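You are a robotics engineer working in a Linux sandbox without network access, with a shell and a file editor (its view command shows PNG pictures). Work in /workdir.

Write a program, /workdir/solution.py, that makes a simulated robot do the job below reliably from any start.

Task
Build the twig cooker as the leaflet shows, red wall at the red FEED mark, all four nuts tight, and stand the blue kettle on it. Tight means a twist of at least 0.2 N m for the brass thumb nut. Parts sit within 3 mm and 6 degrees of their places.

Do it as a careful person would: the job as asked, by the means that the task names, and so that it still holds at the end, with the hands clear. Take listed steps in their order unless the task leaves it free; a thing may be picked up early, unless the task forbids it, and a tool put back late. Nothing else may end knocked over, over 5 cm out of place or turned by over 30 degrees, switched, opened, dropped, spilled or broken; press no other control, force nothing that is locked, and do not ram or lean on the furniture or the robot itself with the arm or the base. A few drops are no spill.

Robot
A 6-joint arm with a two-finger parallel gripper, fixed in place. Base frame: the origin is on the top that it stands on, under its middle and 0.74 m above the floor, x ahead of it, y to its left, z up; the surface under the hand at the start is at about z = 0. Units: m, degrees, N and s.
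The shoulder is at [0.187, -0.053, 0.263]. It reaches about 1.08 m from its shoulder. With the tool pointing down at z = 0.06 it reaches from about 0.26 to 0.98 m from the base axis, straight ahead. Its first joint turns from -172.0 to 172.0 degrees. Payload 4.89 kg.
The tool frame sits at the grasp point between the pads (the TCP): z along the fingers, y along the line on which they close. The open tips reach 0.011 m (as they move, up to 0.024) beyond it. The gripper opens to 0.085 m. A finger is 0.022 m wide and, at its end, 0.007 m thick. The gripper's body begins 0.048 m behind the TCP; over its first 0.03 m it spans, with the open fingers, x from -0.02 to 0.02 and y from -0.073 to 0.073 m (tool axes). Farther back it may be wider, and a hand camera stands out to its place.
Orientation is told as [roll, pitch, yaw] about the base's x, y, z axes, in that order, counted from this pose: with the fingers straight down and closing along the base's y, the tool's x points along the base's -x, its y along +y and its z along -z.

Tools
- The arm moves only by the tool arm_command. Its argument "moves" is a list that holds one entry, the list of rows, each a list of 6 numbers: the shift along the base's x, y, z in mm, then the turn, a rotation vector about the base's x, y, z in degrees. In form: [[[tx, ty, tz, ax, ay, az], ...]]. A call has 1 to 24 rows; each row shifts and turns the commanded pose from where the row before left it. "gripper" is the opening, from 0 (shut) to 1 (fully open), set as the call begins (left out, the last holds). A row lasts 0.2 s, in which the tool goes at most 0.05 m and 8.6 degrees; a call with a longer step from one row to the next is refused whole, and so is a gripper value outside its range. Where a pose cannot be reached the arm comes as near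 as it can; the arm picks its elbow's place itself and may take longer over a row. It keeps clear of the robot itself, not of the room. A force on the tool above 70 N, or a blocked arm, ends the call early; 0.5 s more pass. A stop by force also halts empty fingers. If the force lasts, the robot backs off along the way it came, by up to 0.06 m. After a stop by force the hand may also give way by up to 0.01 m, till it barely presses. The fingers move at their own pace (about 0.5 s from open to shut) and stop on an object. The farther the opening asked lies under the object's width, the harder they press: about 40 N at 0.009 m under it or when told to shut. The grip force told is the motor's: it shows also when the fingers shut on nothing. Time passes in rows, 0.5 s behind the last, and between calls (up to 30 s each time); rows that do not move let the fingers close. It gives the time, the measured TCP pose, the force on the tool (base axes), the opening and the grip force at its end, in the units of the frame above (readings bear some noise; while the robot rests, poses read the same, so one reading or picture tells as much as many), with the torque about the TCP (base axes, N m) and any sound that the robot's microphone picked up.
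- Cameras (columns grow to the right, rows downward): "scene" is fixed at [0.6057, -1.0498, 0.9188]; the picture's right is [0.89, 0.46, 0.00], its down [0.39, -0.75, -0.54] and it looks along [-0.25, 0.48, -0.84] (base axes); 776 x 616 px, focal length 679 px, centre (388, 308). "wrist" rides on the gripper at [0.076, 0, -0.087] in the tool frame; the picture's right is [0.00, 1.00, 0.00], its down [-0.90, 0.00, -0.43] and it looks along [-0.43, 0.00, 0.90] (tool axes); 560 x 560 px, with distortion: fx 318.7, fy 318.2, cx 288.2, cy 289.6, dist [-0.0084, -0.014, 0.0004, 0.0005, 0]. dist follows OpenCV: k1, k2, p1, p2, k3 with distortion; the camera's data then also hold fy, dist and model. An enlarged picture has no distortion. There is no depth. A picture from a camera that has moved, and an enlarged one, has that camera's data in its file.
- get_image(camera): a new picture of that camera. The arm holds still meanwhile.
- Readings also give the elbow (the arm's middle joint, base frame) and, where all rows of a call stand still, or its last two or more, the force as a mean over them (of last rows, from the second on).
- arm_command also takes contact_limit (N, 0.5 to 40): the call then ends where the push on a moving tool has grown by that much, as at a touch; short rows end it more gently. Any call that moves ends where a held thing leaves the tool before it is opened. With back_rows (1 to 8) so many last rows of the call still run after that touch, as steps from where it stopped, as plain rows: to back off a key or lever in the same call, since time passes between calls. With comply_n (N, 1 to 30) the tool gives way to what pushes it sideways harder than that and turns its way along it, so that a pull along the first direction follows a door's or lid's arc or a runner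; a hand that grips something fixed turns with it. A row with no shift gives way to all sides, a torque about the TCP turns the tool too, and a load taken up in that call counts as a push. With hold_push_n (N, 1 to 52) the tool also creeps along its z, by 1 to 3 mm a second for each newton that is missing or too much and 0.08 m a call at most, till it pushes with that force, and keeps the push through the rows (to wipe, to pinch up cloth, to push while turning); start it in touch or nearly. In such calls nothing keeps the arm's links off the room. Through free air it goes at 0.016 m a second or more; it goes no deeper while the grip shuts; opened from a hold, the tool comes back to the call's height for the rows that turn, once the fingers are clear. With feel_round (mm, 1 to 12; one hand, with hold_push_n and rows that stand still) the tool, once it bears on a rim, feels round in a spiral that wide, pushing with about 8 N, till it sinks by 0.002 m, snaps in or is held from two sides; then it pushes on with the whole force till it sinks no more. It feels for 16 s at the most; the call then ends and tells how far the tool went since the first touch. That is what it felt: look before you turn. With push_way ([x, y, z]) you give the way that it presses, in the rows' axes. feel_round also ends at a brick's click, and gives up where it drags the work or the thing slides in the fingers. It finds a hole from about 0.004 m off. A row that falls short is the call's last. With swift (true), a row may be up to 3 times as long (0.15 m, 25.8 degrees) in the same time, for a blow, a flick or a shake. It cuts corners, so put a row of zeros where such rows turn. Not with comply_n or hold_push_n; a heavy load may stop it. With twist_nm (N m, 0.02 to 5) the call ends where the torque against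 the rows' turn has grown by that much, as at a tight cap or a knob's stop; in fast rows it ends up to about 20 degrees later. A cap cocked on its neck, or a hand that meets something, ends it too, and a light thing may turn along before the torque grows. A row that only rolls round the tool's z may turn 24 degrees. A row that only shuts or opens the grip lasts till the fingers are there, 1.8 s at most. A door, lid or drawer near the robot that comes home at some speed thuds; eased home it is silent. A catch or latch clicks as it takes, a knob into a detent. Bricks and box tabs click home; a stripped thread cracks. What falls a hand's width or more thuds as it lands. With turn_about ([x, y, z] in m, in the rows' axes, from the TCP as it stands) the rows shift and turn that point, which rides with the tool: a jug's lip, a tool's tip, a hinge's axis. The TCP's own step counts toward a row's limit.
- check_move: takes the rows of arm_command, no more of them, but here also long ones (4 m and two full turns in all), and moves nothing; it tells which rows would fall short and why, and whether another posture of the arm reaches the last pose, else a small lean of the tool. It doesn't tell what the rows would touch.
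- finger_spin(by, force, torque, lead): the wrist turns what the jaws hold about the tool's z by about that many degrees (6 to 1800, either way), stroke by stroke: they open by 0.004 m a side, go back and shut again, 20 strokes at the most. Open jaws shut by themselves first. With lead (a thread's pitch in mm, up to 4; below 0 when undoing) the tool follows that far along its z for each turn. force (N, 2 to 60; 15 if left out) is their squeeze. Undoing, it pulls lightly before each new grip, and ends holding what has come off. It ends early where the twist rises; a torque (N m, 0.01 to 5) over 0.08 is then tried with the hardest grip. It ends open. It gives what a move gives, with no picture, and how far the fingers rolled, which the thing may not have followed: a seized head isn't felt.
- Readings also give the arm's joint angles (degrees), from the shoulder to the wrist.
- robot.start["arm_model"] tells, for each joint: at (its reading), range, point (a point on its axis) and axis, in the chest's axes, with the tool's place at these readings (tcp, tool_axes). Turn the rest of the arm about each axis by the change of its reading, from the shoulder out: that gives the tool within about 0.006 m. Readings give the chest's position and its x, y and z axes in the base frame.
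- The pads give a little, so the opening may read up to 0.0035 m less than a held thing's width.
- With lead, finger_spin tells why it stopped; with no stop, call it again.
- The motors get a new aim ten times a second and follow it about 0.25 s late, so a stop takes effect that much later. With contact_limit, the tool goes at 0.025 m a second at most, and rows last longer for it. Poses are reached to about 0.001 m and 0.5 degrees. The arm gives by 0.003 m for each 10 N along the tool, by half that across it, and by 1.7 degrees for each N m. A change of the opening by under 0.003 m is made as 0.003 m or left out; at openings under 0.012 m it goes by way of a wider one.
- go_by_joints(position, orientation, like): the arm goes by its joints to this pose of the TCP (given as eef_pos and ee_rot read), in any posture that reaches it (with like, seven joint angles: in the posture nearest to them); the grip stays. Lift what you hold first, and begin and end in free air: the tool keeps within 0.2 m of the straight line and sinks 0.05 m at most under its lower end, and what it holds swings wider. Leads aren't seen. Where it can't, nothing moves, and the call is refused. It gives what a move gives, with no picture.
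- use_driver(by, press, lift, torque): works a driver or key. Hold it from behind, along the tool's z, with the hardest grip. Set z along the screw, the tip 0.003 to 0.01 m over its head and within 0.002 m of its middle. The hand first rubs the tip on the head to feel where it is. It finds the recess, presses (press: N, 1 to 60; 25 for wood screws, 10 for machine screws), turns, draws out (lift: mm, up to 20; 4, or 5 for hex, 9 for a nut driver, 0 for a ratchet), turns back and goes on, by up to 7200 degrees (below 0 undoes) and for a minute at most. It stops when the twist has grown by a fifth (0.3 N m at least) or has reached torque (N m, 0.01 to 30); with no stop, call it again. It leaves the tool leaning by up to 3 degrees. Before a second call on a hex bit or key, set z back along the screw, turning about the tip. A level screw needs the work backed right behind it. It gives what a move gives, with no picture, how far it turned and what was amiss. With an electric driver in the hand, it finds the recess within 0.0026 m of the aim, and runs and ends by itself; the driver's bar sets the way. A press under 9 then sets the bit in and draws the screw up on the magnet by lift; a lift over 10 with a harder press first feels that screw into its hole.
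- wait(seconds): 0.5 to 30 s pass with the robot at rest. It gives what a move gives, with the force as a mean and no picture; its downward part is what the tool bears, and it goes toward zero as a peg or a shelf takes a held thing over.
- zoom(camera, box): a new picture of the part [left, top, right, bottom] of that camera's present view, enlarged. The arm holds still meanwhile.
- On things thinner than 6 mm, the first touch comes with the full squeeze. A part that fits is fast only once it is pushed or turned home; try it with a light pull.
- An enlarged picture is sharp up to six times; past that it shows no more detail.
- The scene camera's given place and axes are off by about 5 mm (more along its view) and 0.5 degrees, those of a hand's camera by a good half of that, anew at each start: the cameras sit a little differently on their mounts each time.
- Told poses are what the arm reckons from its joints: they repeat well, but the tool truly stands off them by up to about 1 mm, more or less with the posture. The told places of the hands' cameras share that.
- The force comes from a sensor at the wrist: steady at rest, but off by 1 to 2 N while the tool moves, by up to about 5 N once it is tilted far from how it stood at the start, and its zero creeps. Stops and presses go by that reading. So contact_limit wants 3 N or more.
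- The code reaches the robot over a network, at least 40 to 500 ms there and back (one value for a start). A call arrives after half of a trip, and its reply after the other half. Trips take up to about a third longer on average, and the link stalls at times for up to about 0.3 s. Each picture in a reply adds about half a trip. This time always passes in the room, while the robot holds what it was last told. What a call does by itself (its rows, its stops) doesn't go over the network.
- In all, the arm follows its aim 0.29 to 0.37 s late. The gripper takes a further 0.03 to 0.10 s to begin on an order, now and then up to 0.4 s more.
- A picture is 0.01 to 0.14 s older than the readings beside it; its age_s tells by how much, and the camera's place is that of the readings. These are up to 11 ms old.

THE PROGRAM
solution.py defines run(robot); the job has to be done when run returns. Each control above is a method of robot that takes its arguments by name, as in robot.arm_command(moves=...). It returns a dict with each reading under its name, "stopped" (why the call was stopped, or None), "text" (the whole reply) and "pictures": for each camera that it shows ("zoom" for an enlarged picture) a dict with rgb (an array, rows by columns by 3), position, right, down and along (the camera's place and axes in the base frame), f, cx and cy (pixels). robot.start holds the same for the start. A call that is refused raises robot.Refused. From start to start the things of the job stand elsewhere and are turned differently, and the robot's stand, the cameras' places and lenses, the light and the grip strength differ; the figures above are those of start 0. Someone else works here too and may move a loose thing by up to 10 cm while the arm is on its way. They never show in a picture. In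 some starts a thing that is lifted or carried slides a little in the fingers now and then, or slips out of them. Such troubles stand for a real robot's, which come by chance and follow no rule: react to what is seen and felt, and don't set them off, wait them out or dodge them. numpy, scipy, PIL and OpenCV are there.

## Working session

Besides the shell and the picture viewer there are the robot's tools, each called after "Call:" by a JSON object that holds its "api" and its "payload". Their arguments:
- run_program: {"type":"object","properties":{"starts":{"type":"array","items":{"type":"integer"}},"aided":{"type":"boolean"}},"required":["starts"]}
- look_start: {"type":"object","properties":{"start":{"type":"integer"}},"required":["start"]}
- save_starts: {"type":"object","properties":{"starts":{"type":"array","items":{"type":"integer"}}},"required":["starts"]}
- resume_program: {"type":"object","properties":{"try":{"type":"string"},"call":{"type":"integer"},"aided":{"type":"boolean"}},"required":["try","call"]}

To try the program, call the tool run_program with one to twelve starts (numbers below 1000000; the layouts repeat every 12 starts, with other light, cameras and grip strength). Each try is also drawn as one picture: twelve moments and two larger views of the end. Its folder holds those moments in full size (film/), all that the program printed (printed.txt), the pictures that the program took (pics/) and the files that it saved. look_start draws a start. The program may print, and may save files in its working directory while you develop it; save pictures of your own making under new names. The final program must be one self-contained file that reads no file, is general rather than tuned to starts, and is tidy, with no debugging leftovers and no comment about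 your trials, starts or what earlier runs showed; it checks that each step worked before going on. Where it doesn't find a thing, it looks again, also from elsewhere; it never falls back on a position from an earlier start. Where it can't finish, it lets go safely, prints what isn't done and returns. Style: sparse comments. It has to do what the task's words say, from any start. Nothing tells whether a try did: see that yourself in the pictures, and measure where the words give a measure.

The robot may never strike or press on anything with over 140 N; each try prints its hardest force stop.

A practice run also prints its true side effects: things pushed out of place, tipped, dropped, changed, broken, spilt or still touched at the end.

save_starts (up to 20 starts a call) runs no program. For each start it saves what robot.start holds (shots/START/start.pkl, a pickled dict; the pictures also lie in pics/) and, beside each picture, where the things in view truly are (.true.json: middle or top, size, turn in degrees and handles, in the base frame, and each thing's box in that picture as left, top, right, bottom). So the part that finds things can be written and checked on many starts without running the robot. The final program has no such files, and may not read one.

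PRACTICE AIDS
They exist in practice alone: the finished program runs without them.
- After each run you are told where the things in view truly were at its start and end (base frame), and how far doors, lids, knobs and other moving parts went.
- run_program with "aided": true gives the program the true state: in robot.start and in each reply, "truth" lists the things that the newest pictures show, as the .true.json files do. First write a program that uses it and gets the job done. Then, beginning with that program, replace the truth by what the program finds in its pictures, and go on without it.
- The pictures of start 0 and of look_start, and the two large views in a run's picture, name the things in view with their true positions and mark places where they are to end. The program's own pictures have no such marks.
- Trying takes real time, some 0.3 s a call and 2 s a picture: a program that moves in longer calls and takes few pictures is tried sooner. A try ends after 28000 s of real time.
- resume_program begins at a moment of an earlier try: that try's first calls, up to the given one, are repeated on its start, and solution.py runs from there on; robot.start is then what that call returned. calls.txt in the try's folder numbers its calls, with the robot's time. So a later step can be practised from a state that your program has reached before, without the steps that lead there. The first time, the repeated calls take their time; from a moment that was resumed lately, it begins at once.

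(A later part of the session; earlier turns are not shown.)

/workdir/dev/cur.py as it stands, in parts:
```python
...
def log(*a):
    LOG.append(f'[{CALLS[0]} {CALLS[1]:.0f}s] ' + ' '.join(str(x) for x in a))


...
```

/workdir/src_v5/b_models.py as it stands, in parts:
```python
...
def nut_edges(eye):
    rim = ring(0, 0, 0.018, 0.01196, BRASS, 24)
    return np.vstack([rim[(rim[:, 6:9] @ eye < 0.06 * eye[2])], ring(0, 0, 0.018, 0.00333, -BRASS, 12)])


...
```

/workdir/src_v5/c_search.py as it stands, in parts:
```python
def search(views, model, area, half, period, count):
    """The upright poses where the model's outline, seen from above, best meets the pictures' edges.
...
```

```bash
cd /workdir && cat dev/lg.py | head -40; for r in 015_start31 020_start101 020_start103; do echo == $r; python dev/lg.py $r 10:11 -s 200 | cut -c1-210; done
```

```text
"""lg.py RUN step[-step] [-s]: compact log of steps"""
import sys,re,glob
run=(glob.glob(f'/workdir/runs/{sys.argv[1]}') or glob.glob(f'/workdir/runs/{sys.argv[1]}*'))[0]
a,*b=sys.argv[2].split(':'); a=int(a); b=int(b[0]) if b else a
k=-1
for l in open(run+'/log.txt'):
    m=re.search(r'CHECKPOINT (\d+)',l)
    if m: k=int(m.group(1))
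    if not a<=k<=b: continue
    if 'mean force' in l and len(l)<75: continue
    if ('] send' in l and '-s' not in sys.argv and 'stop None' in l) or '>> arm_command stopped' in l or ('] spot' in l and '-p' not in sys.argv): continue
    l=re.sub(r'(\d+\.\d\d\d\d)\d+',r'\1',l.rstrip())
    if '] fit' in l and ('in hand' in l or 'placed' in l or 'hearth' in l): l=re.sub(r'\([^)]*\) ','',l,count=1)
    if '] send' in l and '-s' not in sys.argv: l=re.sub(r' w [\d.]+ stop.*',' STOP',l) if 'force on the tool changed' in l else l
    print(l[:int(sys.argv[-1]) if sys.argv[-1].isdigit() and len(sys.argv)>3 else 200])
== 015_start31
[304 617s] CHECKPOINT 10
[304 617s] plan top plate 0.28 (30.97 -30.97 29.00 | 180.00 0.00 45.00) (0.00 0.00 112.00 | 0.00 0.00 0.00) [-76.01   0.24 -20.06] [-74.29   0.47 -36.14] 0.0414 0.0086
[305 621s] send 10 {'gripper': 0.2529} [ 0.2709 -0.2946  0.1837] F [-0.3 -0.1  0. ] M [0.01, -0.07, 0.0] w 0.0219 stop None
[306 621s] fit plate_edges (235.52 -318.39 0.06 | -0.00 0.00 79.05) 1.0 shot 91  TRUE [-0.5 -0.6  0.6] tilt 0
[307 627s] send 24 {'contact_limit': 6} [ 0.271  -0.2945  0.071 ] F [-0.1  0.   0.6] M [0.0, -0.03, 0.03] w 0.0219 stop None
[308 629s] send 3 {'contact_limit': 6} [ 0.2711 -0.2948  0.0596] F [-0.5  0.7  0.8] M [-0.1, -0.08, 0.01] w 0.0219 stop None
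[309 629s] fit plate_edges (235.69 -318.47 0.47 | -0.00 0.00 79.03) 0.97 shot 92  TRUE [-0.7 -0.5  0.2] tilt 0
[310 632s] send 9 {'contact_limit': 6} [ 0.273  -0.2937  0.0286] F [-0.7  0.1  0.9] M [-0.01, -0.11, 0.03] w 0.0219 stop None
[311 632s] fit plate_edges (235.69 -318.59 0.13 | -0.00 0.00 79.04) 0.78 shot 93  TRUE [-0.7 -0.4  0.6] tilt 0
[312 634s] send 2 {'gripper': 0.0} [ 0.2729 -0.2936  0.0287] F [-0.9  0.7  1.8] M [0.05, -0.05, 0.03] w 0.006 stop None
[312 634s] hold vs nominal (0.13 -1.02 -0.43 | 0.00 -0.00 0.16) grip 39.5 0.006
[313 637s] send 8 {} [ 0.2726 -0.2931  0.0688] F [-0.2  0.1 -3.7] M [0.08, -0.2, 0.0] w 0.006 stop None
[314 637s] fit near_plate_edges 0.92 shot 94 in hand (-0.17 0.63 -0.28 | -0.43 0.03 0.08) TRUE [ 0.1 -0.9  0. ] tilt 1
[315 640s] send 6 {} [ 0.2725 -0.2931  0.1902] F [-0.4  0.1 -3.9] M [0.08, -0.22, 0.0] w 0.006 stop None
[316 642s] send 9 {} [ 0.339  -0.502   0.1898] F [-0.5  0.4 -3.6] M [0.07, -0.2, 0.01] w 0.006 stop None
[317 644s] send 1 {} [ 0.3398 -0.5     0.1882] F [-0.5  0.2 -3.3] M [0.09, -0.21, 0.02] w 0.006 stop None
[318 644s] fit near_plate_edges 0.83 shot 95 in hand (0.04 0.20 -0.12 | -0.18 0.04 0.07) TRUE [-0.4 -1.2  0.3] tilt 0
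[319 644s] fit hearth_edges 1.0 shot 96 hearth (0.10 -0.25 -0.00 | 0.00 0.00 -0.03)
[320 647s] send 4 {} [ 0.3394 -0.5015  0.1621] F [-0.4  0.2 -3.5] M [0.1, -0.18, 0.01] w 0.006 stop None
[321 649s] send 4 {} [ 0.3395 -0.5011  0.1626] F [-0.2 -0.1 -3.6] M [0.14, -0.16, 0.03] w 0.006 stop None
[321 649s] lined up 2 [ 0.2222  0.1488 -0.2369] [ 0.1274 -0.1207  0.1718]
[322 649s] fit near_plate_edges 0.86 shot 97 in hand (0.05 0.25 -0.03 | 0.03 0.01 -0.00) TRUE [-0.8 -0.5  0.5] tilt 0
[323 654s] send 17 {'contact_limit': 4} [ 0.3395 -0.5002  0.149 ] F [-0.2  0.  -3.2] M [0.09, -0.16, 0.05] w 0.006 stop None
[324 655s] send 2 {'contact_limit': 8} [ 0.3397 -0.5003  0.1446] F [ 0.1  0.2 -3.1] M [0.07, -0.1, 0.03] w 0.006 stop None
[325 657s] send 13 {'contact_limit': 6} [ 0.3399 -0.5002  0.1417] F [-0.2 -0.3 -0.9] M [0.15, 0.01, 0.04] w 0.006 stop stopped in row 7: the force on the tool changed by as much as was asked; the comm
[325 657s] bottom (0.93 -0.19 113.62 | 0.59 0.13 -0.17)
[326 659s] send 2 {'gripper': 0.2529} [ 0.3398 -0.5002  0.1417] F [-0.2  0.1  0.5] M [-0.04, -0.05, 0.01] w 0.0219 stop None
[327 660s] send 2 {} [ 0.3394 -0.501   0.2017] F [-0.4  0.4  0. ] M [-0.06, -0.07, 0.01] w 0.0219 stop None
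[328 660s] fit near_plate_edges 0.86 shot 98 placed (0.97 -0.24 1.62 | 1.09 0.00 -0.09) TRUE [-0.2 -1.4  0.2] tilt 1
[328 660s] CHECKPOINT 11
[328 660s] plan nut 17.02 (4.60 -0.00 30.44 | 180.00 14.00 -0.00) (-65.00 65.00 114.50 | 0.00 0.00 120.00) [-64.76   0.34  22.75] [ -88.95    0.56 -126.6 ] 0.0061 0.0067
[329 666s] send 11 {'gripper': 0.4823} [ 0.3684 -0.3936  0.1859] F [-0.5 -1.   0. ] M [0.14, -0.11, 0.02] w 0.0408 stop None
[330 666s] fit nut_edges (368.15 -398.26 -0.36 | -0.00 -0.00 91.86) 0.92 shot 99  TRUE [ 127.8 -213.7    0.4] tilt 0
[331 672s] send 24 {'contact_limit': 6} [ 0.3683 -0.3937  0.0752] F [-0.5 -1.2  0.1] M [0.17, -0.09, 0.01] w 0.0408 stop None
[332 674s] send 4 {'contact_limit': 6} [ 0.3685 -0.3937  0.0586] F [-0.5 -1.1  0.2] M [0.14, -0.09, 0.04] w 0.0408 stop None
[333 674s] fit nut_edges (368.43 -398.48 -0.64 | -0.00 -0.00 91.86) 1.0 shot 100  TRUE [ 127.6 -213.5    0.6] tilt 0
[334 677s] send 8 {'contact_limit': 6} [ 0.3686 -0.3939  0.0299] F [-0.7 -0.6  0.7] M [0.07, -0.13, 0.04] w 0.0408 stop None
[335 677s] fit nut_edges (368.44 -398.97 -0.96 | -0.00 -0.00 91.86) 1.0 shot 101  TRUE [ 127.6 -213.     1. ] tilt 0
[336 679s] send 2 {'gripper': 0.0} [ 0.3686 -0.3938  0.0299] F [-0.3 -0.7  0.7] M [0.09, -0.1, 0.03] w 0.0249 stop None
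[336 679s] hold vs nominal (-0.45 -0.33 0.55 | -0.12 -0.30 0.33) grip 39.5 0.0249
[337 681s] send 8 {} [ 0.3681 -0.3935  0.0699] F [-0.1 -1.3 -0.7] M [0.15, -0.04, -0.01] w 0.0249 stop None
[338 681s] fit nut_edges 1.0 shot 102 in hand (-0.52 0.30 0.93 | -0.07 -0.23 0.02) TRUE [ 127.4 -212.6  -38.8] tilt 0
[339 684s] send 6 {} [ 0.3685 -0.3937  0.1909] F [-0.7 -1.  -0.4] M [0.12, -0.14, 0.01] w 0.0249 stop None
[340 689s] send 19 {} [ 0.2516 -0.611   0.1906] F [0.  0.7 0.3] M [-0.13, 0.03, -0.04] w 0.0249 stop None
[341 690s] send 1 {} [ 0.2517 -0.6109  0.1903] F [0.3 1.3 0.3] M [-0.2, 0.08, -0.04] w 0.0249 stop None
[342 690s] fit nut_edges 1.0 shot 103 in hand (-0.62 0.04 -0.01 | -0.03 -0.03 -0.00) TRUE [ 239.3   -5.3 -159.4] tilt 0
[343 690s] fit closed_edges 0.8 shot 104 hearth (1.90 -1.64 -0.01 | 0.00 -0.00 -0.09)
[344 690s] fit rod_edges 1.0 shot 105 hearth (-1.84 1.77 -0.07 | -0.00 -0.00 0.00)
[345 693s] send 4 {} [ 0.2506 -0.6109  0.1652] F [0.  0.9 0.5] M [-0.16, 0.04, -0.03] w 0.0249 stop None
[345 693s] lined up 1 [ 0.2053 -0.0727 -0.4494] [-0.0967  0.0399  0.2316]
[346 693s] fit nut_edges 1.0 shot 106 in hand (-0.15 -0.08 0.33 | -0.02 0.02 0.00) TRUE [ 240.2   -5.4 -134. ] tilt 0
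[347 698s] send 17 {'contact_limit': 4} [ 0.2507 -0.6107  0.1534] F [0.  0.7 0. ] M [-0.1, 0.04, -0.02] w 0.0243 stop stopped in row 17: the force on the tool changed by as much as was asked; the comm
[347 698s] bottom (-64.67 64.86 122.36 | -0.07 0.07 119.77)
[348 700s] send 2 {'gripper': 0.4823} [ 0.2506 -0.6107  0.1531] F [-0.1  0.5  0.5] M [-0.08, 0.02, -0.03] w 0.0417 stop None
[349 701s] send 2 {} [ 0.2498 -0.6108  0.2134] F [-0.3  0.5  0.2] M [-0.07, -0.01, -0.04] w 0.0417 stop None
[350 701s] fit nut_edges 1.0 shot 107 placed (-0.46 -0.01 5.33 | 0.02 -0.02 0.00) TRUE [ 239.8   -5.5 -119.7] tilt 0
[351 703s] send 2 {'gripper': 0.4235} [ 0.2565 -0.6062  0.179 ] F [-0.5  0.3  0.6] M [-0.06, -0.11, 0.01] w 0.0363 stop None
[352 706s] send 9 {'contact_limit': 6} [ 0.2571 -0.6063  0.1478] F [-0.4  0.4  0.4] M [-0.07, -0.08, 0.02] w 0.0363 stop None
[353 707s] send 3 {'gripper': 0.4235} [ 0.2572 -0.6064  0.1478] F [-0.4  0.4  0.8] M [-0.07, -0.06, 0.03] w 0.0363 stop None
[354 707s] fit nut_edges 1.0 shot 108 placed (-64.36 65.02 120.03 | 0.02 -0.02 120.00) tool (0.06 1.24 27.93 | -179.53 -0.15 44.16) TRUE [ 240.3   -5.9 -119.9] tilt 0
[355 712s] send 17 {'gripper': 0, 'twist_nm': 0.22} [ 0.2554 -0.6065  0.1474] F [-2.8 -0.7  0.3] M [-0.08, -0.09, 0.03] w 0.0249 stop None
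[356 717s] send 16 {'gripper': 0.4235} [ 0.2558 -0.6064  0.1473] F [-0.1  0.1  0.3] M [-0.03, -0.03, 0.0] w 0.0363 stop None
[357 717s] fit nut_edges 1.0 shot 109 placed (-64.26 64.82 119.14 | 0.02 -0.02 120.00) tool (-0.21 -0.16 28.31 | -179.60 0.20 44.06) TRUE [ 240.1   -6.  -119. ] tilt 0
[358 722s] send 17 {'gripper': 0, 'twist_nm': 0.22} [ 0.2554 -0.6063  0.1464] F [-2.8 -2.   0.3] M [-0.05, -0.1, 0.03] w 0.0249 stop None
[359 726s] send 16 {'gripper': 0.4235} [ 0.2557 -0.6055  0.1461] F [-0.2  0.4  0.5] M [-0.08, -0.05, 0.02] w 0.0363 stop None
[360 726s] fit nut_edges 1.0 shot 110 placed (-64.19 64.86 117.95 | 0.02 -0.02 120.00) tool (0.60 -0.35 28.29 | -179.60 0.21 43.86) TRUE [ 240.1   -6.1 -117.8] tilt 0
[361 731s] send 17 {'gripper': 0, 'twist_nm': 0.22} [ 0.2553 -0.6059  0.1455] F [-2.6 -0.8  0.1] M [-0.08, -0.03, 0.03] w 0.0249 stop None
[362 735s] send 16 {'gripper': 0.4235} [ 0.2557 -0.6065  0.145 ] F [-0.5  0.3  0.2] M [-0.06, -0.08, 0.01] w 0.0363 stop None
[363 735s] fit nut_edges 1.0 shot 111 placed (-64.27 64.83 117.36 | 0.02 -0.02 120.00) tool (-0.27 -0.33 27.79 | -179.39 0.14 44.16) TRUE [ 240.1   -6.  -117.2] tilt 0
[364 738s] send 17 {'gripper': 0, 'twist_nm': 0.22} [ 0.2568 -0.6074  0.145 ] F [-0.1  0.2 -0.2] M [-0.09, -0.04, -0.22] w 0.0249 stop stopped in row 7: the torque grew by the amount asked; the comman
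[365 741s] send 5 {'gripper': 0.4235} [ 0.2569 -0.6073  0.1448] F [-0.3 -0.2  0.2] M [0.01, -0.06, 0.02] w 0.0363 stop None
[366 741s] fit nut_edges 1.0 shot 112 placed (-64.47 64.89 117.04 | 0.02 -0.02 120.00) tool (-0.97 0.97 27.91 | -179.81 -0.30 45.06) TRUE [ 240.1   -5.8 -116.9] tilt 0
[367 743s] send 17 {'gripper': 0, 'twist_nm': 0.22} [ 0.2563 -0.6067  0.1449] F [-0.2  0.1  0.2] M [-0.05, -0.11, -0.25] w 0.024 stop stopped in row 5: the torque grew by the amount asked; the command
[368 745s] send 3 {'gripper': 0.4235} [ 0.2564 -0.6067  0.1447] F [-0.8  0.3  0.2] M [-0.08, -0.12, 0.01] w 0.036 stop None
[369 745s] fit nut_edges 1.0 shot 113 placed (-64.30 64.88 116.78 | 0.02 -0.02 120.00) tool (-0.71 0.57 28.06 | 179.83 -0.23 45.06) TRUE [ 240.1   -6.  -116.6] tilt 0
[370 747s] send 17 {'gripper': 0, 'twist_nm': 0.22} [ 0.2559 -0.6066  0.1448] F [-0.5 -0.9  0.6] M [0.16, -0.06, -0.24] w 0.0243 stop stopped in row 5: the torque grew by the amount asked; the command
[371 749s] send 2 {'gripper': 0.4235} [ 0.256  -0.6065  0.1447] F [-0.7  0.5  0.3] M [-0.09, -0.13, 0.02] w 0.036 stop None
[372 749s] fit nut_edges 1.0 shot 114 placed (-63.96 64.90 116.99 | 0.02 -0.02 120.00) tool (-0.91 0.22 27.85 | 179.82 -0.22 47.16) TRUE [ 240.2   -6.3 -116.8] tilt 0
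[373 751s] send 17 {'gripper': 0, 'twist_nm': 0.22} [ 0.2562 -0.6052  0.1451] F [0.6 3.  1. ] M [-0.05, 0.02, -0.23] w 0.0243 stop stopped in row 4: the torque grew by the amount asked; the commanded 
[374 752s] send 2 {'gripper': 0.4235} [ 0.2564 -0.6062  0.1446] F [-0.5  0.4  0.1] M [-0.07, -0.07, 0.0] w 0.036 stop None
[375 752s] fit nut_edges 1.0 shot 115 placed (-64.15 64.89 116.90 | 0.02 -0.02 120.00) tool (-0.36 0.54 27.84 | 179.83 -0.23 45.16) TRUE [ 240.1   -6.1 -116.8] tilt 0
[376 758s] send 17 {'gripper': 0, 'twist_nm': 0.22} [ 0.2555 -0.606   0.1447] F [0.2 0.5 3.6] M [-0.03, -0.08, 0.03] w 0.0243 stop None
[377 762s] send 16 {'gripper': 0.4235} [ 0.2553 -0.6057  0.144 ] F [-0.4  0.2  0.6] M [-0.02, -0.09, 0.0] w 0.036 stop None
[378 762s] fit nut_edges 1.0 shot 116 placed (-64.44 64.79 116.02 | 0.02 -0.02 120.00) tool (0.12 -0.79 28.13 | 179.70 -0.37 44.26) TRUE [ 240.    -5.8 -115.9] tilt 0
[379 767s] send 17 {'gripper': 0, 'twist_nm': 0.22} [ 0.2553 -0.6059  0.143 ] F [-3.2  2.4  0.7] M [0.22, -0.03, 0.02] w 0.024 stop None
[380 772s] send 16 {'gripper': 0.4235} [ 0.2561 -0.6061  0.1432] F [-0.5  0.   0.3] M [-0.02, -0.07, 0.01] w 0.036 stop None
[381 772s] fit nut_edges 1.0 shot 117 placed (-64.18 64.92 114.87 | 0.02 -0.02 120.00) tool (-0.37 0.31 28.47 | 179.62 -0.30 44.46) TRUE [ 240.2   -6.1 -114.7] tilt 0
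[382 778s] send 17 {'gripper': 0, 'twist_nm': 0.22} [ 0.2555 -0.6062  0.1423] F [-2.7 -1.7  0.2] M [0.13, -0.12, 0.03] w 0.024 stop None
[383 782s] send 16 {'gripper': 0.4235} [ 0.2559 -0.6058  0.1423] F [-0.2  0.4  0.1] M [-0.08, -0.05, 0.0] w 0.036 stop None
[384 782s] fit nut_edges 1.0 shot 118 placed (-64.24 65.00 114.14 | 0.02 -0.02 120.00) tool (-0.12 0.03 28.30 | 179.63 -0.59 44.26) TRUE [ 240.3   -6.  -114. ] tilt 0
[385 785s] send 17 {'gripper': 0, 'twist_nm': 0.22} [ 0.2561 -0.6071  0.142 ] F [-0.8  0.8 -0.4] M [0.03, -0.02, -0.24] w 0.0243 stop stopped in row 8: the torque grew by the amount asked; the command
[386 787s] send 2 {'gripper': 0.4235} [ 0.2566 -0.607   0.1421] F [-0.3  0.3  0.3] M [-0.06, -0.05, 0.02] w 0.036 stop None
[387 788s] send 17 {'gripper': 0, 'twist_nm': 0.3} [ 0.2564 -0.6073  0.142 ] F [-0.5  0.2  0.1] M [-0.02, -0.06, -0.22] w 0.0249 stop stopped in row 3: the torque grew by the amount asked; the command
[388 790s] send 2 {'gripper': 0.4823} [ 0.2564 -0.6073  0.1419] F [-0.3  0.2 -0.2] M [-0.05, -0.07, 0.0] w 0.0417 stop None
[389 791s] send 2 {} [ 0.2564 -0.607   0.2022] F [-0.2  0.3 -0.4] M [-0.05, -0.04, -0.02] w 0.0417 stop None
== 020_start101
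[303 549s] CHECKPOINT 10
[303 549s] plan top plate 0.1 (-30.97 -30.97 29.00 | 180.00 0.00 135.00) (0.00 0.00 112.00 | 0.00 0.00 0.00) [11.72  0.57 18.14] [-2.62  0.39  2.59] 0.0277 0.0086
[304 552s] send 9 {'gripper': 0.2529} [0.6927 0.2681 0.1843] F [-0.7 -0.1  0.5] M [0.05, -0.1, 0.02] w 0.0221 stop None
[305 552s] fit plate_edges (697.60 312.60 0.25 | 0.00 -0.00 38.44) 1.0 shot 92  TRUE [ 0.4 -0.6  0.5] tilt 0
[306 558s] send 24 {'contact_limit': 6} [0.693 0.268 0.076] F [ 0.2 -0.2  1. ] M [0.04, 0.02, 0.03] w 0.0221 stop None
[307 560s] send 4 {'contact_limit': 6} [0.6929 0.2679 0.0599] F [0.6 0.  0.3] M [0.02, 0.08, 0.03] w 0.0221 stop None
[308 560s] fit plate_edges (697.95 311.53 0.25 | -0.00 -0.00 38.58) 0.97 shot 93  TRUE [0.  0.5 0.5] tilt 0
[309 562s] send 9 {'contact_limit': 6} [0.6923 0.2683 0.0297] F [0.2 0.3 0.1] M [-0.03, 0.03, 0.03] w 0.0221 stop None
[310 562s] fit plate_edges (698.11 311.34 0.21 | -0.00 -0.00 38.55) 0.89 shot 94  TRUE [-0.1  0.7  0.5] tilt 0
[311 564s] send 2 {'gripper': 0.0} [0.6923 0.2682 0.0296] F [-0.1 -0.9 -0.4] M [0.07, -0.03, 0.04] w 0.0061 stop None
[311 564s] hold vs nominal (-0.93 -0.28 0.39 | 0.10 -0.10 0.15) grip 24.7 0.0061
[312 567s] send 8 {} [0.6926 0.2677 0.0695] F [ 0.2 -0.5 -4.9] M [-0.08, 0.05, 0.0] w 0.0061 stop None
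[313 567s] fit near_plate_edges 0.96 shot 95 in hand (0.39 -1.44 -0.37 | 0.92 -0.06 -1.25) TRUE [ 0.1  1.4 -0.2] tilt 1
[314 569s] send 6 {} [0.6921 0.2681 0.1909] F [ 0.7 -0.5 -4.3] M [-0.08, 0.13, 0.0] w 0.0061 stop None
[315 572s] send 9 {} [0.5354 0.1136 0.1912] F [ 0.2  0.4 -4.1] M [-0.2, 0.06, 0.01] w 0.0061 stop None
[316 573s] send 1 {} [0.5347 0.1142 0.1878] F [-0.1  0.  -3.7] M [-0.16, 0.0, 0.03] w 0.0061 stop None
[317 573s] fit near_plate_edges 0.8 shot 96 in hand (-0.30 0.18 0.01 | 0.02 0.13 -0.02) TRUE [ 0.2  1.5 -0.1] tilt 0
[318 573s] fit hearth_edges 1.0 shot 97 hearth (-0.03 -0.22 -0.01 | 0.00 -0.00 0.09)
[319 575s] send 4 {} [0.5348 0.1135 0.1644] F [ 0.2 -0.2 -4.1] M [-0.13, 0.05, 0.03] w 0.0061 stop None
< truncated lines 132-199 >
...fit nut_edges 1.0 shot 115 placed (-64.97 65.59 119.03 | -0.01 0.01 -30.00) tool (0.51 -0.17 28.04 | 179.72 0.77 -20.71) TRUE [ 189.  -132.5 -119.5] tilt 0
[377 672s] send 17 {'gripper': 0, 'twist_nm': 0.22} [0.4472 0.1644 0.1467] F [4.1 1.5 0.4] M [-0.07, -0.02, 0.04] w 0.0248 stop None
[378 676s] send 16 {'gripper': 0.4235} [0.447  0.1645 0.1472] F [0.3 0.3 0.1] M [-0.04, 0.04, 0.01] w 0.0357 stop None
[379 676s] fit nut_edges 1.0 shot 116 placed (-65.23 65.71 118.02 | -0.01 0.01 -30.00) tool (0.20 0.27 28.75 | 179.53 0.69 -20.72) TRUE [ 189.3 -132.4 -118.4] tilt 0
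[380 680s] send 17 {'gripper': 0, 'twist_nm': 0.22} [0.4468 0.1647 0.1459] F [ 3.   1.2 -0.2] M [0.04, -0.17, 0.04] w 0.0248 stop None
[381 684s] send 16 {'gripper': 0.4235} [0.4464 0.1647 0.1457] F [ 0.1 -0.3  0.8] M [0.07, 0.01, 0.01] w 0.0357 stop None
[382 684s] fit nut_edges 1.0 shot 117 placed (-65.43 65.48 117.31 | -0.01 0.01 -30.00) tool (0.76 0.75 27.94 | 179.42 0.44 -20.42) TRUE [ 189.3 -132.1 -117.7] tilt 0
[383 689s] send 17 {'gripper': 0, 'twist_nm': 0.22} [0.4471 0.1643 0.1447] F [2.7 4.6 0.5] M [-0.08, -0.02, 0.05] w 0.0245 stop None
[384 694s] send 16 {'gripper': 0.4235} [0.447  0.1638 0.1449] F [0.5 0.  0.4] M [0.01, 0.08, 0.01] w 0.0364 stop None
[385 694s] fit nut_edges 1.0 shot 118 placed (-65.28 65.72 116.31 | -0.01 0.01 -30.00) tool (0.11 -0.24 28.16 | 179.18 0.77 -20.92) TRUE [ 189.3 -132.4 -116.7] tilt 0
[386 698s] send 17 {'gripper': 0, 'twist_nm': 0.22} [0.4474 0.1645 0.1441] F [4.  1.3 0.3] M [-0.07, -0.1, 0.05] w 0.0245 stop None
[387 703s] send 16 {'gripper': 0.4235} [0.4464 0.1645 0.1438] F [ 0.4 -0.2 -0.2] M [0.05, 0.07, 0.0] w 0.0364 stop None
[388 703s] fit nut_edges 1.0 shot 119 placed (-65.31 65.63 115.41 | -0.01 0.01 -30.00) tool (0.78 0.46 27.95 | 179.15 0.55 -21.22) TRUE [ 189.3 -132.3 -115.8] tilt 0
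[389 707s] send 17 {'gripper': 0, 'twist_nm': 0.22} [0.4466 0.164  0.1431] F [-0.9  2.3  0.1] M [-0.15, -0.05, 0.04] w 0.0241 stop None
[390 711s] send 16 {'gripper': 0.4235} [0.4469 0.164  0.143 ] F [ 0.4  0.  -0.1] M [0.03, 0.07, 0.02] w 0.0364 stop None
[391 711s] fit nut_edges 1.0 shot 120 placed (-65.23 65.64 114.50 | -0.01 0.01 -30.00) tool (0.24 0.04 28.07 | 179.06 0.51 -21.02) TRUE [ 189.2 -132.3 -114.9] tilt 0
[392 715s] send 17 {'gripper': 0, 'twist_nm': 0.22} [0.4484 0.164  0.1425] F [3.1 1.4 0.3] M [-0.07, 0.24, 0.09] w 0.0245 stop stopped in row 14: the torque grew by the amount asked; the commanded pos
[393 717s] send 6 {'gripper': 0.4235} [0.4486 0.1645 0.1423] F [-0.2 -0.6  0. ] M [0.11, -0.01, 0.03] w 0.0357 stop None
[394 721s] send 17 {'gripper': 0, 'twist_nm': 0.3} [0.4474 0.1644 0.142 ] F [0.6 0.  0. ] M [0.02, 0.09, -0.13] w 0.0245 stop stopped in row 10: the torque grew by the amount asked; the commanded pose
[395 722s] send 2 {'gripper': 0.4823} [0.4474 0.1644 0.142 ] F [ 0.5  0.  -0.1] M [0.03, 0.08, 0.0] w 0.0411 stop None
[396 723s] send 2 {} [0.4476 0.1645 0.2022] F [ 0.5  0.1 -0.2] M [-0.01, 0.08, 0.01] w 0.0411 stop None
== 020_start103
[297 526s] CHECKPOINT 10
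[297 526s] plan top plate 0.28 (30.97 -30.97 29.00 | 180.00 0.00 45.00) (0.00 0.00 112.00 | 0.00 0.00 0.00) [-75.94   0.24 -19.88] [-74.28   0.47 -36.14] 0.0417 0.0086
[298 529s] send 10 {'gripper': 0.2529} [ 0.2716 -0.2955  0.1836] F [-0.4  0.   0.4] M [0.02, -0.01, -0.01] w 0.022 stop None
[299 529s] fit plate_edges (236.01 -319.72 0.22 | -0.00 0.00 78.91) 1.0 shot 99  TRUE [-1.   0.7  0.5] tilt 0
[300 535s] send 24 {'contact_limit': 6} [ 0.2715 -0.2954  0.0709] F [-0.2  0.4  1.5] M [-0.04, 0.0, 0.01] w 0.022 stop None
[301 536s] send 3 {'contact_limit': 6} [ 0.2715 -0.2957  0.0592] F [0.  0.1 0.3] M [-0.05, 0.02, 0.01] w 0.022 stop None
[302 536s] fit plate_edges (236.01 -319.77 0.66 | 0.00 0.00 78.91) 0.96 shot 100  TRUE [-1.   0.8  0. ] tilt 0
[303 538s] send 8 {'contact_limit': 6} [ 0.2725 -0.2954  0.0291] F [-0.5  0.5  0.7] M [-0.06, -0.03, 0.02] w 0.022 stop None
[304 538s] fit plate_edges (236.22 -319.70 0.49 | -0.00 0.00 78.98) 0.78 shot 101  TRUE [-1.2  0.7  0.2] tilt 0
[305 540s] send 2 {'gripper': 0.0} [ 0.2724 -0.2953  0.0291] F [-0.4  1.   1.4] M [0.09, 0.05, 0.04] w 0.0061 stop None
[305 540s] hold vs nominal (-0.01 0.16 -0.39 | -0.30 -0.11 -0.48) grip 40.3 0.0061
[306 542s] send 8 {} [ 0.2723 -0.2951  0.0692] F [ 0.   0.4 -3. ] M [0.04, -0.12, -0.01] w 0.0061 stop None
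[307 542s] fit near_plate_edges 0.92 shot 102 in hand (0.65 0.83 0.18 | -0.24 -0.02 -0.76) TRUE [-0.7  0.  -0.3] tilt 0
[308 545s] send 6 {} [ 0.2732 -0.2947  0.19  ] F [-0.6 -0.2 -3.2] M [0.13, -0.2, 0.02] w 0.0061 stop None
[309 547s] send 9 {} [ 0.3387 -0.5029  0.1897] F [-1.   0.7 -3.1] M [0.02, -0.22, 0.0] w 0.0061 stop None
[310 548s] send 1 {} [ 0.3401 -0.5021  0.1886] F [-0.4 -0.1 -2.6] M [0.15, -0.16, 0.0] w 0.0061 stop None
[311 548s] fit near_plate_edges 0.86 shot 103 in hand (-0.19 -0.03 -0.15 | -0.12 -0.04 -0.03) TRUE [-0.9 -0.  -0.7] tilt 1
[312 548s] fit hearth_edges 1.0 shot 104 hearth (0.40 0.07 0.01 | -0.00 -0.00 -0.08)
[313 550s] send 4 {} [ 0.3403 -0.5019  0.1626] F [-0.4  0.3 -3.1] M [0.11, -0.12, 0.04] w 0.0061 stop None
[314 552s] send 4 {} [ 0.3391 -0.5023  0.1633] F [-0.9  0.4 -3.4] M [0.08, -0.23, 0.01] w 0.0061 stop None
[315 553s] send 4 {} [ 0.3395 -0.5026  0.1631] F [-0.6  0.8 -3.2] M [0.04, -0.16, 0.02] w 0.0061 stop None
[316 555s] send 4 {} [ 0.3395 -0.5024  0.1638] F [-0.1  0.4 -3.4] M [0.07, -0.09, 0.01] w 0.0061 stop None
[317 556s] send 4 {} [ 0.3395 -0.5018  0.1631] F [-0.1  0.7 -3.3] M [0.04, -0.09, 0.01] w 0.0061 stop None
[318 558s] send 4 {} [ 0.3396 -0.5012  0.1624] F [-0.6  0.5 -3.5] M [0.07, -0.18, 0.04] w 0.0061 stop None
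[319 559s] send 4 {} [ 0.3391 -0.5022  0.1632] F [-0.5  0.9 -3.4] M [-0.01, -0.15, 0.03] w 0.0061 stop None
[320 561s] send 4 {} [ 0.3397 -0.5027  0.1631] F [ 0.1  0.5 -3.2] M [0.07, -0.05, 0.03] w 0.0061 stop None
[320 561s] lined up 7 [ 0.4663  0.2026 -0.1313] [-0.0675 -0.2024 -0.1109]
[321 561s] fit near_plate_edges 0.85 shot 105 in hand (0.09 -0.03 -0.01 | -0.24 0.00 -0.05) TRUE [-0.9  0.3 -0.4] tilt 0
[322 565s] send 17 {'contact_limit': 4} [ 0.3397 -0.502   0.1494] F [-0.1  0.4 -2.7] M [0.08, -0.08, 0.04] w 0.0061 stop None
[323 566s] send 2 {'contact_limit': 8} [ 0.3397 -0.5015  0.1457] F [-0.4  0.5 -3.6] M [0.07, -0.13, 0.01] w 0.0061 stop None
[324 568s] send 13 {'contact_limit': 6} [ 0.3401 -0.5017  0.142 ] F [-0.1  0.6 -1.6] M [-0.08, 0.03, 0.02] w 0.0061 stop stopped in row 7: the force on the tool changed by as much as was asked; the co
[324 568s] bottom (0.43 -0.24 113.05 | 0.24 -0.05 -0.24)
[325 570s] send 2 {'gripper': 0.2529} [ 0.3399 -0.5021  0.1422] F [0.1 0.5 1.2] M [-0.08, 0.05, 0.01] w 0.022 stop None
[326 571s] send 2 {} [ 0.3397 -0.5018  0.2021] F [-0.4  0.8  0.4] M [-0.08, -0.02, 0.0] w 0.022 stop None
[327 571s] fit near_plate_edges 0.87 shot 106 placed (0.33 0.14 1.60 | 1.13 -0.02 -0.39) TRUE [-0.9  0.4 -0.1] tilt 1
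[327 571s] CHECKPOINT 11
[327 571s] plan nut 18.26 (4.60 -0.00 30.44 | 180.00 14.00 -0.00) (-65.00 65.00 114.50 | 0.00 0.00 120.00) [-64.75   0.34  22.8 ] [ -88.95    0.56 -126.54] 0.0055 0.0067
[328 576s] send 11 {'gripper': 0.4823} [ 0.3688 -0.3954  0.1864] F [ 0.2 -0.2  0.6] M [0.06, 0.06, 0.0] w 0.0409 stop None
[329 576s] fit nut_edges (368.60 -399.62 -0.32 | -0.00 -0.00 91.82) 0.96 shot 107  TRUE [ 127.4 -212.4    0.3] tilt 0
[330 581s] send 24 {'contact_limit': 6} [ 0.3685 -0.3956  0.0757] F [0.2 0.3 1. ] M [0.01, 0.06, 0.01] w 0.0409 stop None
[331 583s] send 4 {'contact_limit': 6} [ 0.3688 -0.3958  0.0593] F [0.1 0.8 1.1] M [-0.06, 0.05, 0.0] w 0.0409 stop None
[332 583s] fit nut_edges (368.88 -399.98 -0.51 | -0.00 -0.00 91.82) 1.0 shot 108  TRUE [ 127.1 -212.     0.5] tilt 0
[333 585s] send 8 {'contact_limit': 6} [ 0.3685 -0.3948  0.0305] F [-0.1  0.3  0.4] M [-0.01, 0.01, 0.02] w 0.0409 stop None
[334 585s] fit nut_edges (368.93 -400.46 -0.53 | 0.00 -0.00 91.82) 1.0 shot 109  TRUE [ 127.1 -211.5    0.5] tilt 0
[335 587s] send 2 {'gripper': 0.0} [ 0.3685 -0.3947  0.0306] F [0.3 0.3 1. ] M [0.03, 0.1, 0.0] w 0.0249 stop None
[335 587s] hold vs nominal (-0.97 0.25 0.96 | 0.35 0.20 -0.21) grip 40.8 0.0249
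[336 589s] send 8 {} [ 0.3683 -0.3946  0.0701] F [ 0.1  0.6 -0.3] M [-0.08, 0.05, -0.03] w 0.0249 stop None
[337 589s] fit nut_edges 1.0 shot 110 in hand (-0.19 0.83 0.40 | -0.03 0.16 -0.05) TRUE [ 126.5 -211.5  -38.6] tilt 0
[338 591s] send 6 {} [ 0.3683 -0.3948  0.1916] F [-0.2  0.1 -0.5] M [0.0, 0.01, -0.02] w 0.0249 stop None
[339 596s] send 19 {} [ 0.2519 -0.6128  0.191 ] F [-0.8  1.4 -0.2] M [-0.2, -0.06, -0.04] w 0.0249 stop None
[340 596s] fit nut_edges 1.0 shot 111 in hand (-0.18 -1.04 0.09 | 0.27 0.02 -0.00) TRUE [ 239.    -2.5 -159.4] tilt 0
[341 596s] fit closed_edges 0.87 shot 112 hearth (1.39 -1.14 -0.07 | 0.00 -0.00 -0.38)
[342 596s] fit rod_edges 1.0 shot 113 hearth (-1.97 1.24 -0.07 | -0.00 -0.00 0.00)
[343 598s] send 4 {} [ 0.2507 -0.6116  0.1662] F [-0.2  0.3  1.2] M [-0.09, 0.05, -0.01] w 0.0249 stop None
[343 598s] lined up 1 [-0.1675 -0.0826 -0.4543] [-0.001  -0.0184 -0.264 ]
[344 598s] fit nut_edges 1.0 shot 114 in hand (-0.01 -0.43 -0.10 | -0.05 -0.02 -0.02) TRUE [ 240.    -3.6 -134.8] tilt 0
[345 602s] send 17 {'contact_limit': 4} [ 0.2514 -0.6112  0.1581] F [0.9 1.  1.4] M [-0.13, 0.12, 0.0] w 0.0249 stop stopped in row 13: the force on the tool changed by as much as was asked; the comma
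[345 602s] bottom (-64.97 63.90 126.46 | -0.05 0.01 120.29)
[346 602s] fit nut_edges 1.0 shot 115 in hand (0.38 0.19 0.09 | 0.06 -0.01 -0.01) TRUE [ 239.7   -3.9 -126.5] tilt 0
[347 605s]    >> arm_command mean force: [0.74, 2.34, 4.8] | the tool went since the first touch: [0.0003, 0.0008, -0.0065] | stopped in row 3: it sank and bears again, or is held from two sides; the 
[347 605s] send 3 {'hold_push_n': 6, 'feel_round': 3, 'push_way': [0, 0, -1]} [ 0.2514 -0.6105  0.1515] F [-0.1  0.3  2. ] M [-0.01, 0.03, -0.01] w 0.0244 stop stopped in row 3: it sank and bears agai
[348 607s] send 8 {'contact_limit': 6} [ 0.2514 -0.6105  0.1515] F [-0.4  0.1  1.9] M [-0.02, 0.02, -0.04] w 0.0244 stop stopped in row 5: the force on the tool changed by as much as was asked; the co
[348 607s] bottom (-64.22 64.23 119.68 | -0.19 0.02 120.23)
[349 608s] send 2 {'gripper': 0.4823} [ 0.2514 -0.6105  0.1514] F [-0.4 -0.2  1.2] M [-0.02, 0.03, -0.01] w 0.0412 stop None
[350 609s] send 2 {} [ 0.2515 -0.6106  0.2114] F [-0.2  0.6  0.5] M [-0.09, 0.05, -0.04] w 0.0412 stop None
[351 609s] fit nut_edges 1.0 shot 116 placed (-1.00 -0.01 5.00 | 0.01 -0.02 0.00) TRUE [ 239.6   -4.4 -119.7] tilt 0
[352 610s] send 2 {'gripper': 0.4235} [ 0.2565 -0.6074  0.1791] F [0.1 0.5 0.9] M [-0.09, 0.05, -0.01] w 0.0365 stop None
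[353 613s] send 9 {'contact_limit': 6} [ 0.2563 -0.6071  0.148 ] F [-0.3  0.3  1.1] M [-0.03, -0.01, -0.01] w 0.0365 stop None
[354 614s] send 3 {'gripper': 0.4235} [ 0.2563 -0.6071  0.148 ] F [-0.3  0.1  0.7] M [0.0, 0.01, 0.0] w 0.0365 stop None
[355 614s] fit nut_edges 1.0 shot 117 placed (-64.25 64.49 119.89 | 0.01 -0.02 120.00) tool (0.04 0.29 27.91 | 179.55 -0.34 44.50) TRUE [ 240.    -4.6 -120.1] tilt 0
[356 619s] send 17 {'gripper': 0, 'twist_nm': 0.22} [ 0.2551 -0.6072  0.1472] F [-4.1  2.3  2. ] M [0.1, 0.04, 0.01] w 0.0249 stop None
[357 623s] send 16 {'gripper': 0.4235} [ 0.2563 -0.6081  0.147 ] F [0.  0.4 0.1] M [-0.07, 0.02, -0.01] w 0.0365 stop None
[358 623s] fit nut_edges 1.0 shot 118 placed (-64.35 64.63 118.96 | 0.01 -0.02 120.00) tool (-0.86 0.36 27.83 | 179.77 -0.69 44.50) TRUE [ 240.1   -4.5 -119.2] tilt 0
[359 628s] send 17 {'gripper': 0, 'twist_nm': 0.22} [ 0.2553 -0.6078  0.1462] F [-3.2 -1.4  1.1] M [-0.02, -0.02, 0.03] w 0.0249 stop None
[360 632s] send 16 {'gripper': 0.4235} [ 0.2559 -0.6078  0.1469] F [-0.8  0.3  0.7] M [-0.03, -0.09, -0.02] w 0.0365 stop None
[361 632s] fit nut_edges 1.0 shot 119 placed (-64.17 64.63 117.96 | 0.01 -0.02 120.00) tool (-0.71 0.02 28.73 | 179.84 -0.48 44.70) TRUE [ 240.2   -4.7 -118.2] tilt 0
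[362 636s] send 17 {'gripper': 0, 'twist_nm': 0.22} [ 0.2554 -0.6076  0.1458] F [-3.3 -1.1  3.8] M [0.17, 0.07, 0.02] w 0.0249 stop None
[363 641s] send 16 {'gripper': 0.4235} [ 0.2558 -0.6074  0.1453] F [-0.4  0.9  0.8] M [-0.13, -0.03, 0.01] w 0.0365 stop None
[364 641s] fit nut_edges 1.0 shot 120 placed (-64.17 64.52 117.05 | 0.01 -0.02 120.00) tool (-0.45 -0.35 28.04 | 179.84 -0.76 44.90) TRUE [ 240.1   -4.7 -117.2] tilt 0
[365 643s] send 17 {'gripper': 0, 'twist_nm': 0.22} [ 0.2556 -0.6074  0.1453] F [-1.3  0.   1.2] M [0.0, -0.08, -0.01] w 0.0249 stop stopped in row 7: the torque grew by the amount asked; the commande
[366 645s] send 5 {'gripper': 0.4235} [ 0.2557 -0.6074  0.1452] F [-1.   0.4  0.8] M [-0.04, -0.12, 0.01] w 0.0365 stop None
[367 645s] fit nut_edges 1.0 shot 121 placed (-64.16 64.58 116.84 | 0.01 -0.02 120.00) tool (-0.47 -0.44 28.16 | 179.91 -0.83 44.90) TRUE [ 240.1   -4.7 -117. ] tilt 0
[368 650s] send 17 {'gripper': 0, 'twist_nm': 0.22} [ 0.2552 -0.6078  0.1439] F [-0.8 -0.3  1.1] M [0.18, -0.19, 0.03] w 0.0249 stop None
[369 654s] send 16 {'gripper': 0.4235} [ 0.2554 -0.6075  0.144 ] F [-0.2  0.4  0.6] M [-0.06, 0.0, -0.01] w 0.0365 stop None
[370 654s] fit nut_edges 1.0 shot 122 placed (-64.09 64.55 115.89 | 0.01 -0.02 120.00) tool (-0.64 -0.68 27.90 | 179.91 -0.69 44.60) TRUE [ 240.1   -4.8 -116.1] tilt 0
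[371 658s] send 17 {'gripper': 0, 'twist_nm': 0.22} [ 0.2552 -0.6072  0.1431] F [-3.4 -1.5  0.7] M [0.14, -0.19, 0.03] w 0.0249 stop None
[372 662s] send 16 {'gripper': 0.4235} [ 0.2563 -0.607   0.1434] F [-0.1  0.3  1. ] M [-0.03, 0.02, 0.01] w 0.0365 stop None
[373 662s] fit nut_edges 1.0 shot 123 placed (-64.11 64.59 114.92 | 0.01 -0.02 120.00) tool (0.08 0.12 28.29 | -179.95 -0.69 44.70) TRUE [ 240.1   -4.7 -115.1] tilt 0
[374 667s] send 17 {'gripper': 0, 'twist_nm': 0.22} [ 0.2554 -0.6074  0.1423] F [-2.8 -1.6  0.4] M [0.17, -0.19, 0.02] w 0.0249 stop None
[375 671s] send 16 {'gripper': 0.4235} [ 0.2558 -0.608   0.1428] F [-0.1  0.1 -0.1] M [-0.02, 0.02, 0.01] w 0.0365 stop None
[376 671s] fit nut_edges 1.0 shot 124 placed (-64.06 64.52 114.27 | 0.01 -0.02 120.00) tool (-1.00 -0.47 28.32 | -179.60 -0.90 44.99) TRUE [ 240.1   -4.8 -114.5] tilt 0
[377 674s] send 17 {'gripper': 0, 'twist_nm': 0.22} [ 0.2554 -0.6076  0.1419] F [-1.2  0.8  1.7] M [-0.02, -0.02, -0.22] w 0.0241 stop stopped in row 9: the torque grew by the amount asked; the comman
[378 675s] send 2 {'gripper': 0.4235} [ 0.2557 -0.6077  0.1419] F [-0.5  1.2  0.7] M [-0.17, -0.02, 0.01] w 0.036 stop None
[379 676s] send 17 {'gripper': 0, 'twist_nm': 0.3} [ 0.2558 -0.6077  0.1419] F [0.8 0.5 0.3] M [-0.18, -0.01, -0.26] w 0.0249 stop stopped in row 4: the torque grew by the amount asked; the commanded 
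[380 678s] send 2 {'gripper': 0.4823} [ 0.2558 -0.6077  0.1419] F [0.  0.5 0.4] M [-0.09, 0.04, -0.02] w 0.0415 stop None
[381 679s] send 2 {} [ 0.2557 -0.6072  0.2025] F [0.2 0.1 0.4] M [-0.03, 0.07, -0.02] w 0.0415 stop None
```

```bash
cd /workdir && cat > dev/nz.py <<'E'
import glob,re,numpy as np
zs=[];pl=[]
for run in sorted(glob.glob('runs/0[12]*')):
    try: L=open(run+'/log.txt').read().split('\n')
    except Exception: continue
    last=None;k=-1
    for l in L:
        m=re.search(r'CHECKPOINT (\d+)',l)
        if m:
            if last: zs.append((run[5:],k,*last))
            k=int(m.group(1)); last=None
        m=re.search(r'fit nut_edges.* placed \(\S+ \S+ (\S+) \|.* tool .*TRUE \[\s*(\S+)\s+(\S+)\s+(\S+?)\s*\]',l)
        if m and 11<=k<=14: last=(float(m.group(1)),float(m.group(4)))
z=np.array([t[2] for t in zs]); print(len(z),np.percentile(z,[0,1,5,25,50,75,95,99,100]))
ok=[t for t in zs if abs(t[3])<3]
true=np.array([t[2]+t[3] for t in ok]); err=-np.array([t[3] for t in ok])
print(len(ok),'err',np.percentile(err,[0,1,5,25,50,75,95,99,100]),'true',np.percentile(true,[0,1,5,25,50,75,95,99,100]))
print([t for t in zs if t[2]>115.8])
E
python dev/nz.py; cat dev/h_shift.py dev/h_drop.py | head -80
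```

```text
199 [113.91  113.94  114.02  114.18  114.33  114.495 114.802 114.901 115.01 ]
87 err [-1.7   -1.7   -1.37  -0.65  -0.4   -0.15   0.27   0.442  0.7  ] true [113.62   114.0156 114.158  114.53   114.78   115.205  115.788  116.29
 116.29  ]
[]
def HACK(job):
    take, n = job.take, [0]

    def shifted(part, places):
        take(part, places)
        n[0] += 1
        d = [(0.05, -0.06, 0, 12), (-0.006, 0.004, 0, -2), (-0.07, 0.03, 0, -20)][(n[0] - 1) % 3]
        log('HACK true hearth', show(job.hearth), d)
        job.hearth = job.hearth @ pose(*d)
    job.take = shifted
def HACK(job):
    arm = job.arm
    rng = np.random.default_rng(int(abs(job.robot.start['eef_pos'][0]) * 1e4))
    order = [0, 1, 2, 3, 6, 7, 8, 9, 15, 16, 4, 5, 10, 17, 11, 12]
    job.nearest(POST)
    waiting = list(job.loose)
    for k in order:
        part, place, entry = STEPS[k]
        places = [pose(*place) @ pose(yaw=turn) for turn in np.arange(0, 360, max(part.period, 30))]
        try:
            job.loose, job.tried = list(waiting), []
            if not any(p is part for p, _ in waiting):
                continue
            i = job.nearest(part)
            del waiting[i]
            if part in BARS:
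                job.loose[i] = TOP_BAR, job.loose[i][1]
                job.loose = [job.loose[i]] + [x for x in job.loose if x[0] not in BARS]
                part = TOP_BAR
            job.take(part, places)
            T = job.tool_for(entry + 0.03 + part.unseen)
            top, mode = job.safe_height(T), rng.random()
            opening = (part.width + 0.004) / 0.085
            if mode < 0.6:
                h = rng.uniform(0, top - arm.at[2, 3] - 0.03)
                arm.shift(UP * h, 0.03)
                arm.shift(UP * (top - arm.at[2, 3]), 0.02, gripper=opening)
                how = f'rise {h + 0.04:.3f}'
            else:
                arm.go(raised(arm.at, top))
                rows = arm.rows_to(raised(T, top), 0.035)
                n = int(rng.integers(0, 3))
                if n:
                    arm.send(rows[:n])
                arm.send(rows[n:n + 5], gripper=opening)
                how = f'carry {n}'
            job.part = None
            arm.grip(0.05)
            o = job.origin
            arm.travel(arm.sight(o[:3, 3], 0.4), 0.3)
            arm.look()
            key = part.name.split()[-1] if part not in BARS else 'bar'
            log('DROP', part.name, how, 'from', o[:3, 3].round(3), 'shot', len(SHOTS) - 1, [(t['centre'], t['yaw'], t['tilt']) for t in TRUTH if key in t['name']])
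        except (Trouble, job.robot.Refused) as trouble:
            log('DROP failed', part.name, trouble)
            job.back_off()
            if job.part:
                job.withdraw()
    log('FINAL SURVEY', len(SHOTS))
    job.survey(-0.07, 0.47)
    job.survey(-0.2, 0.4)
```

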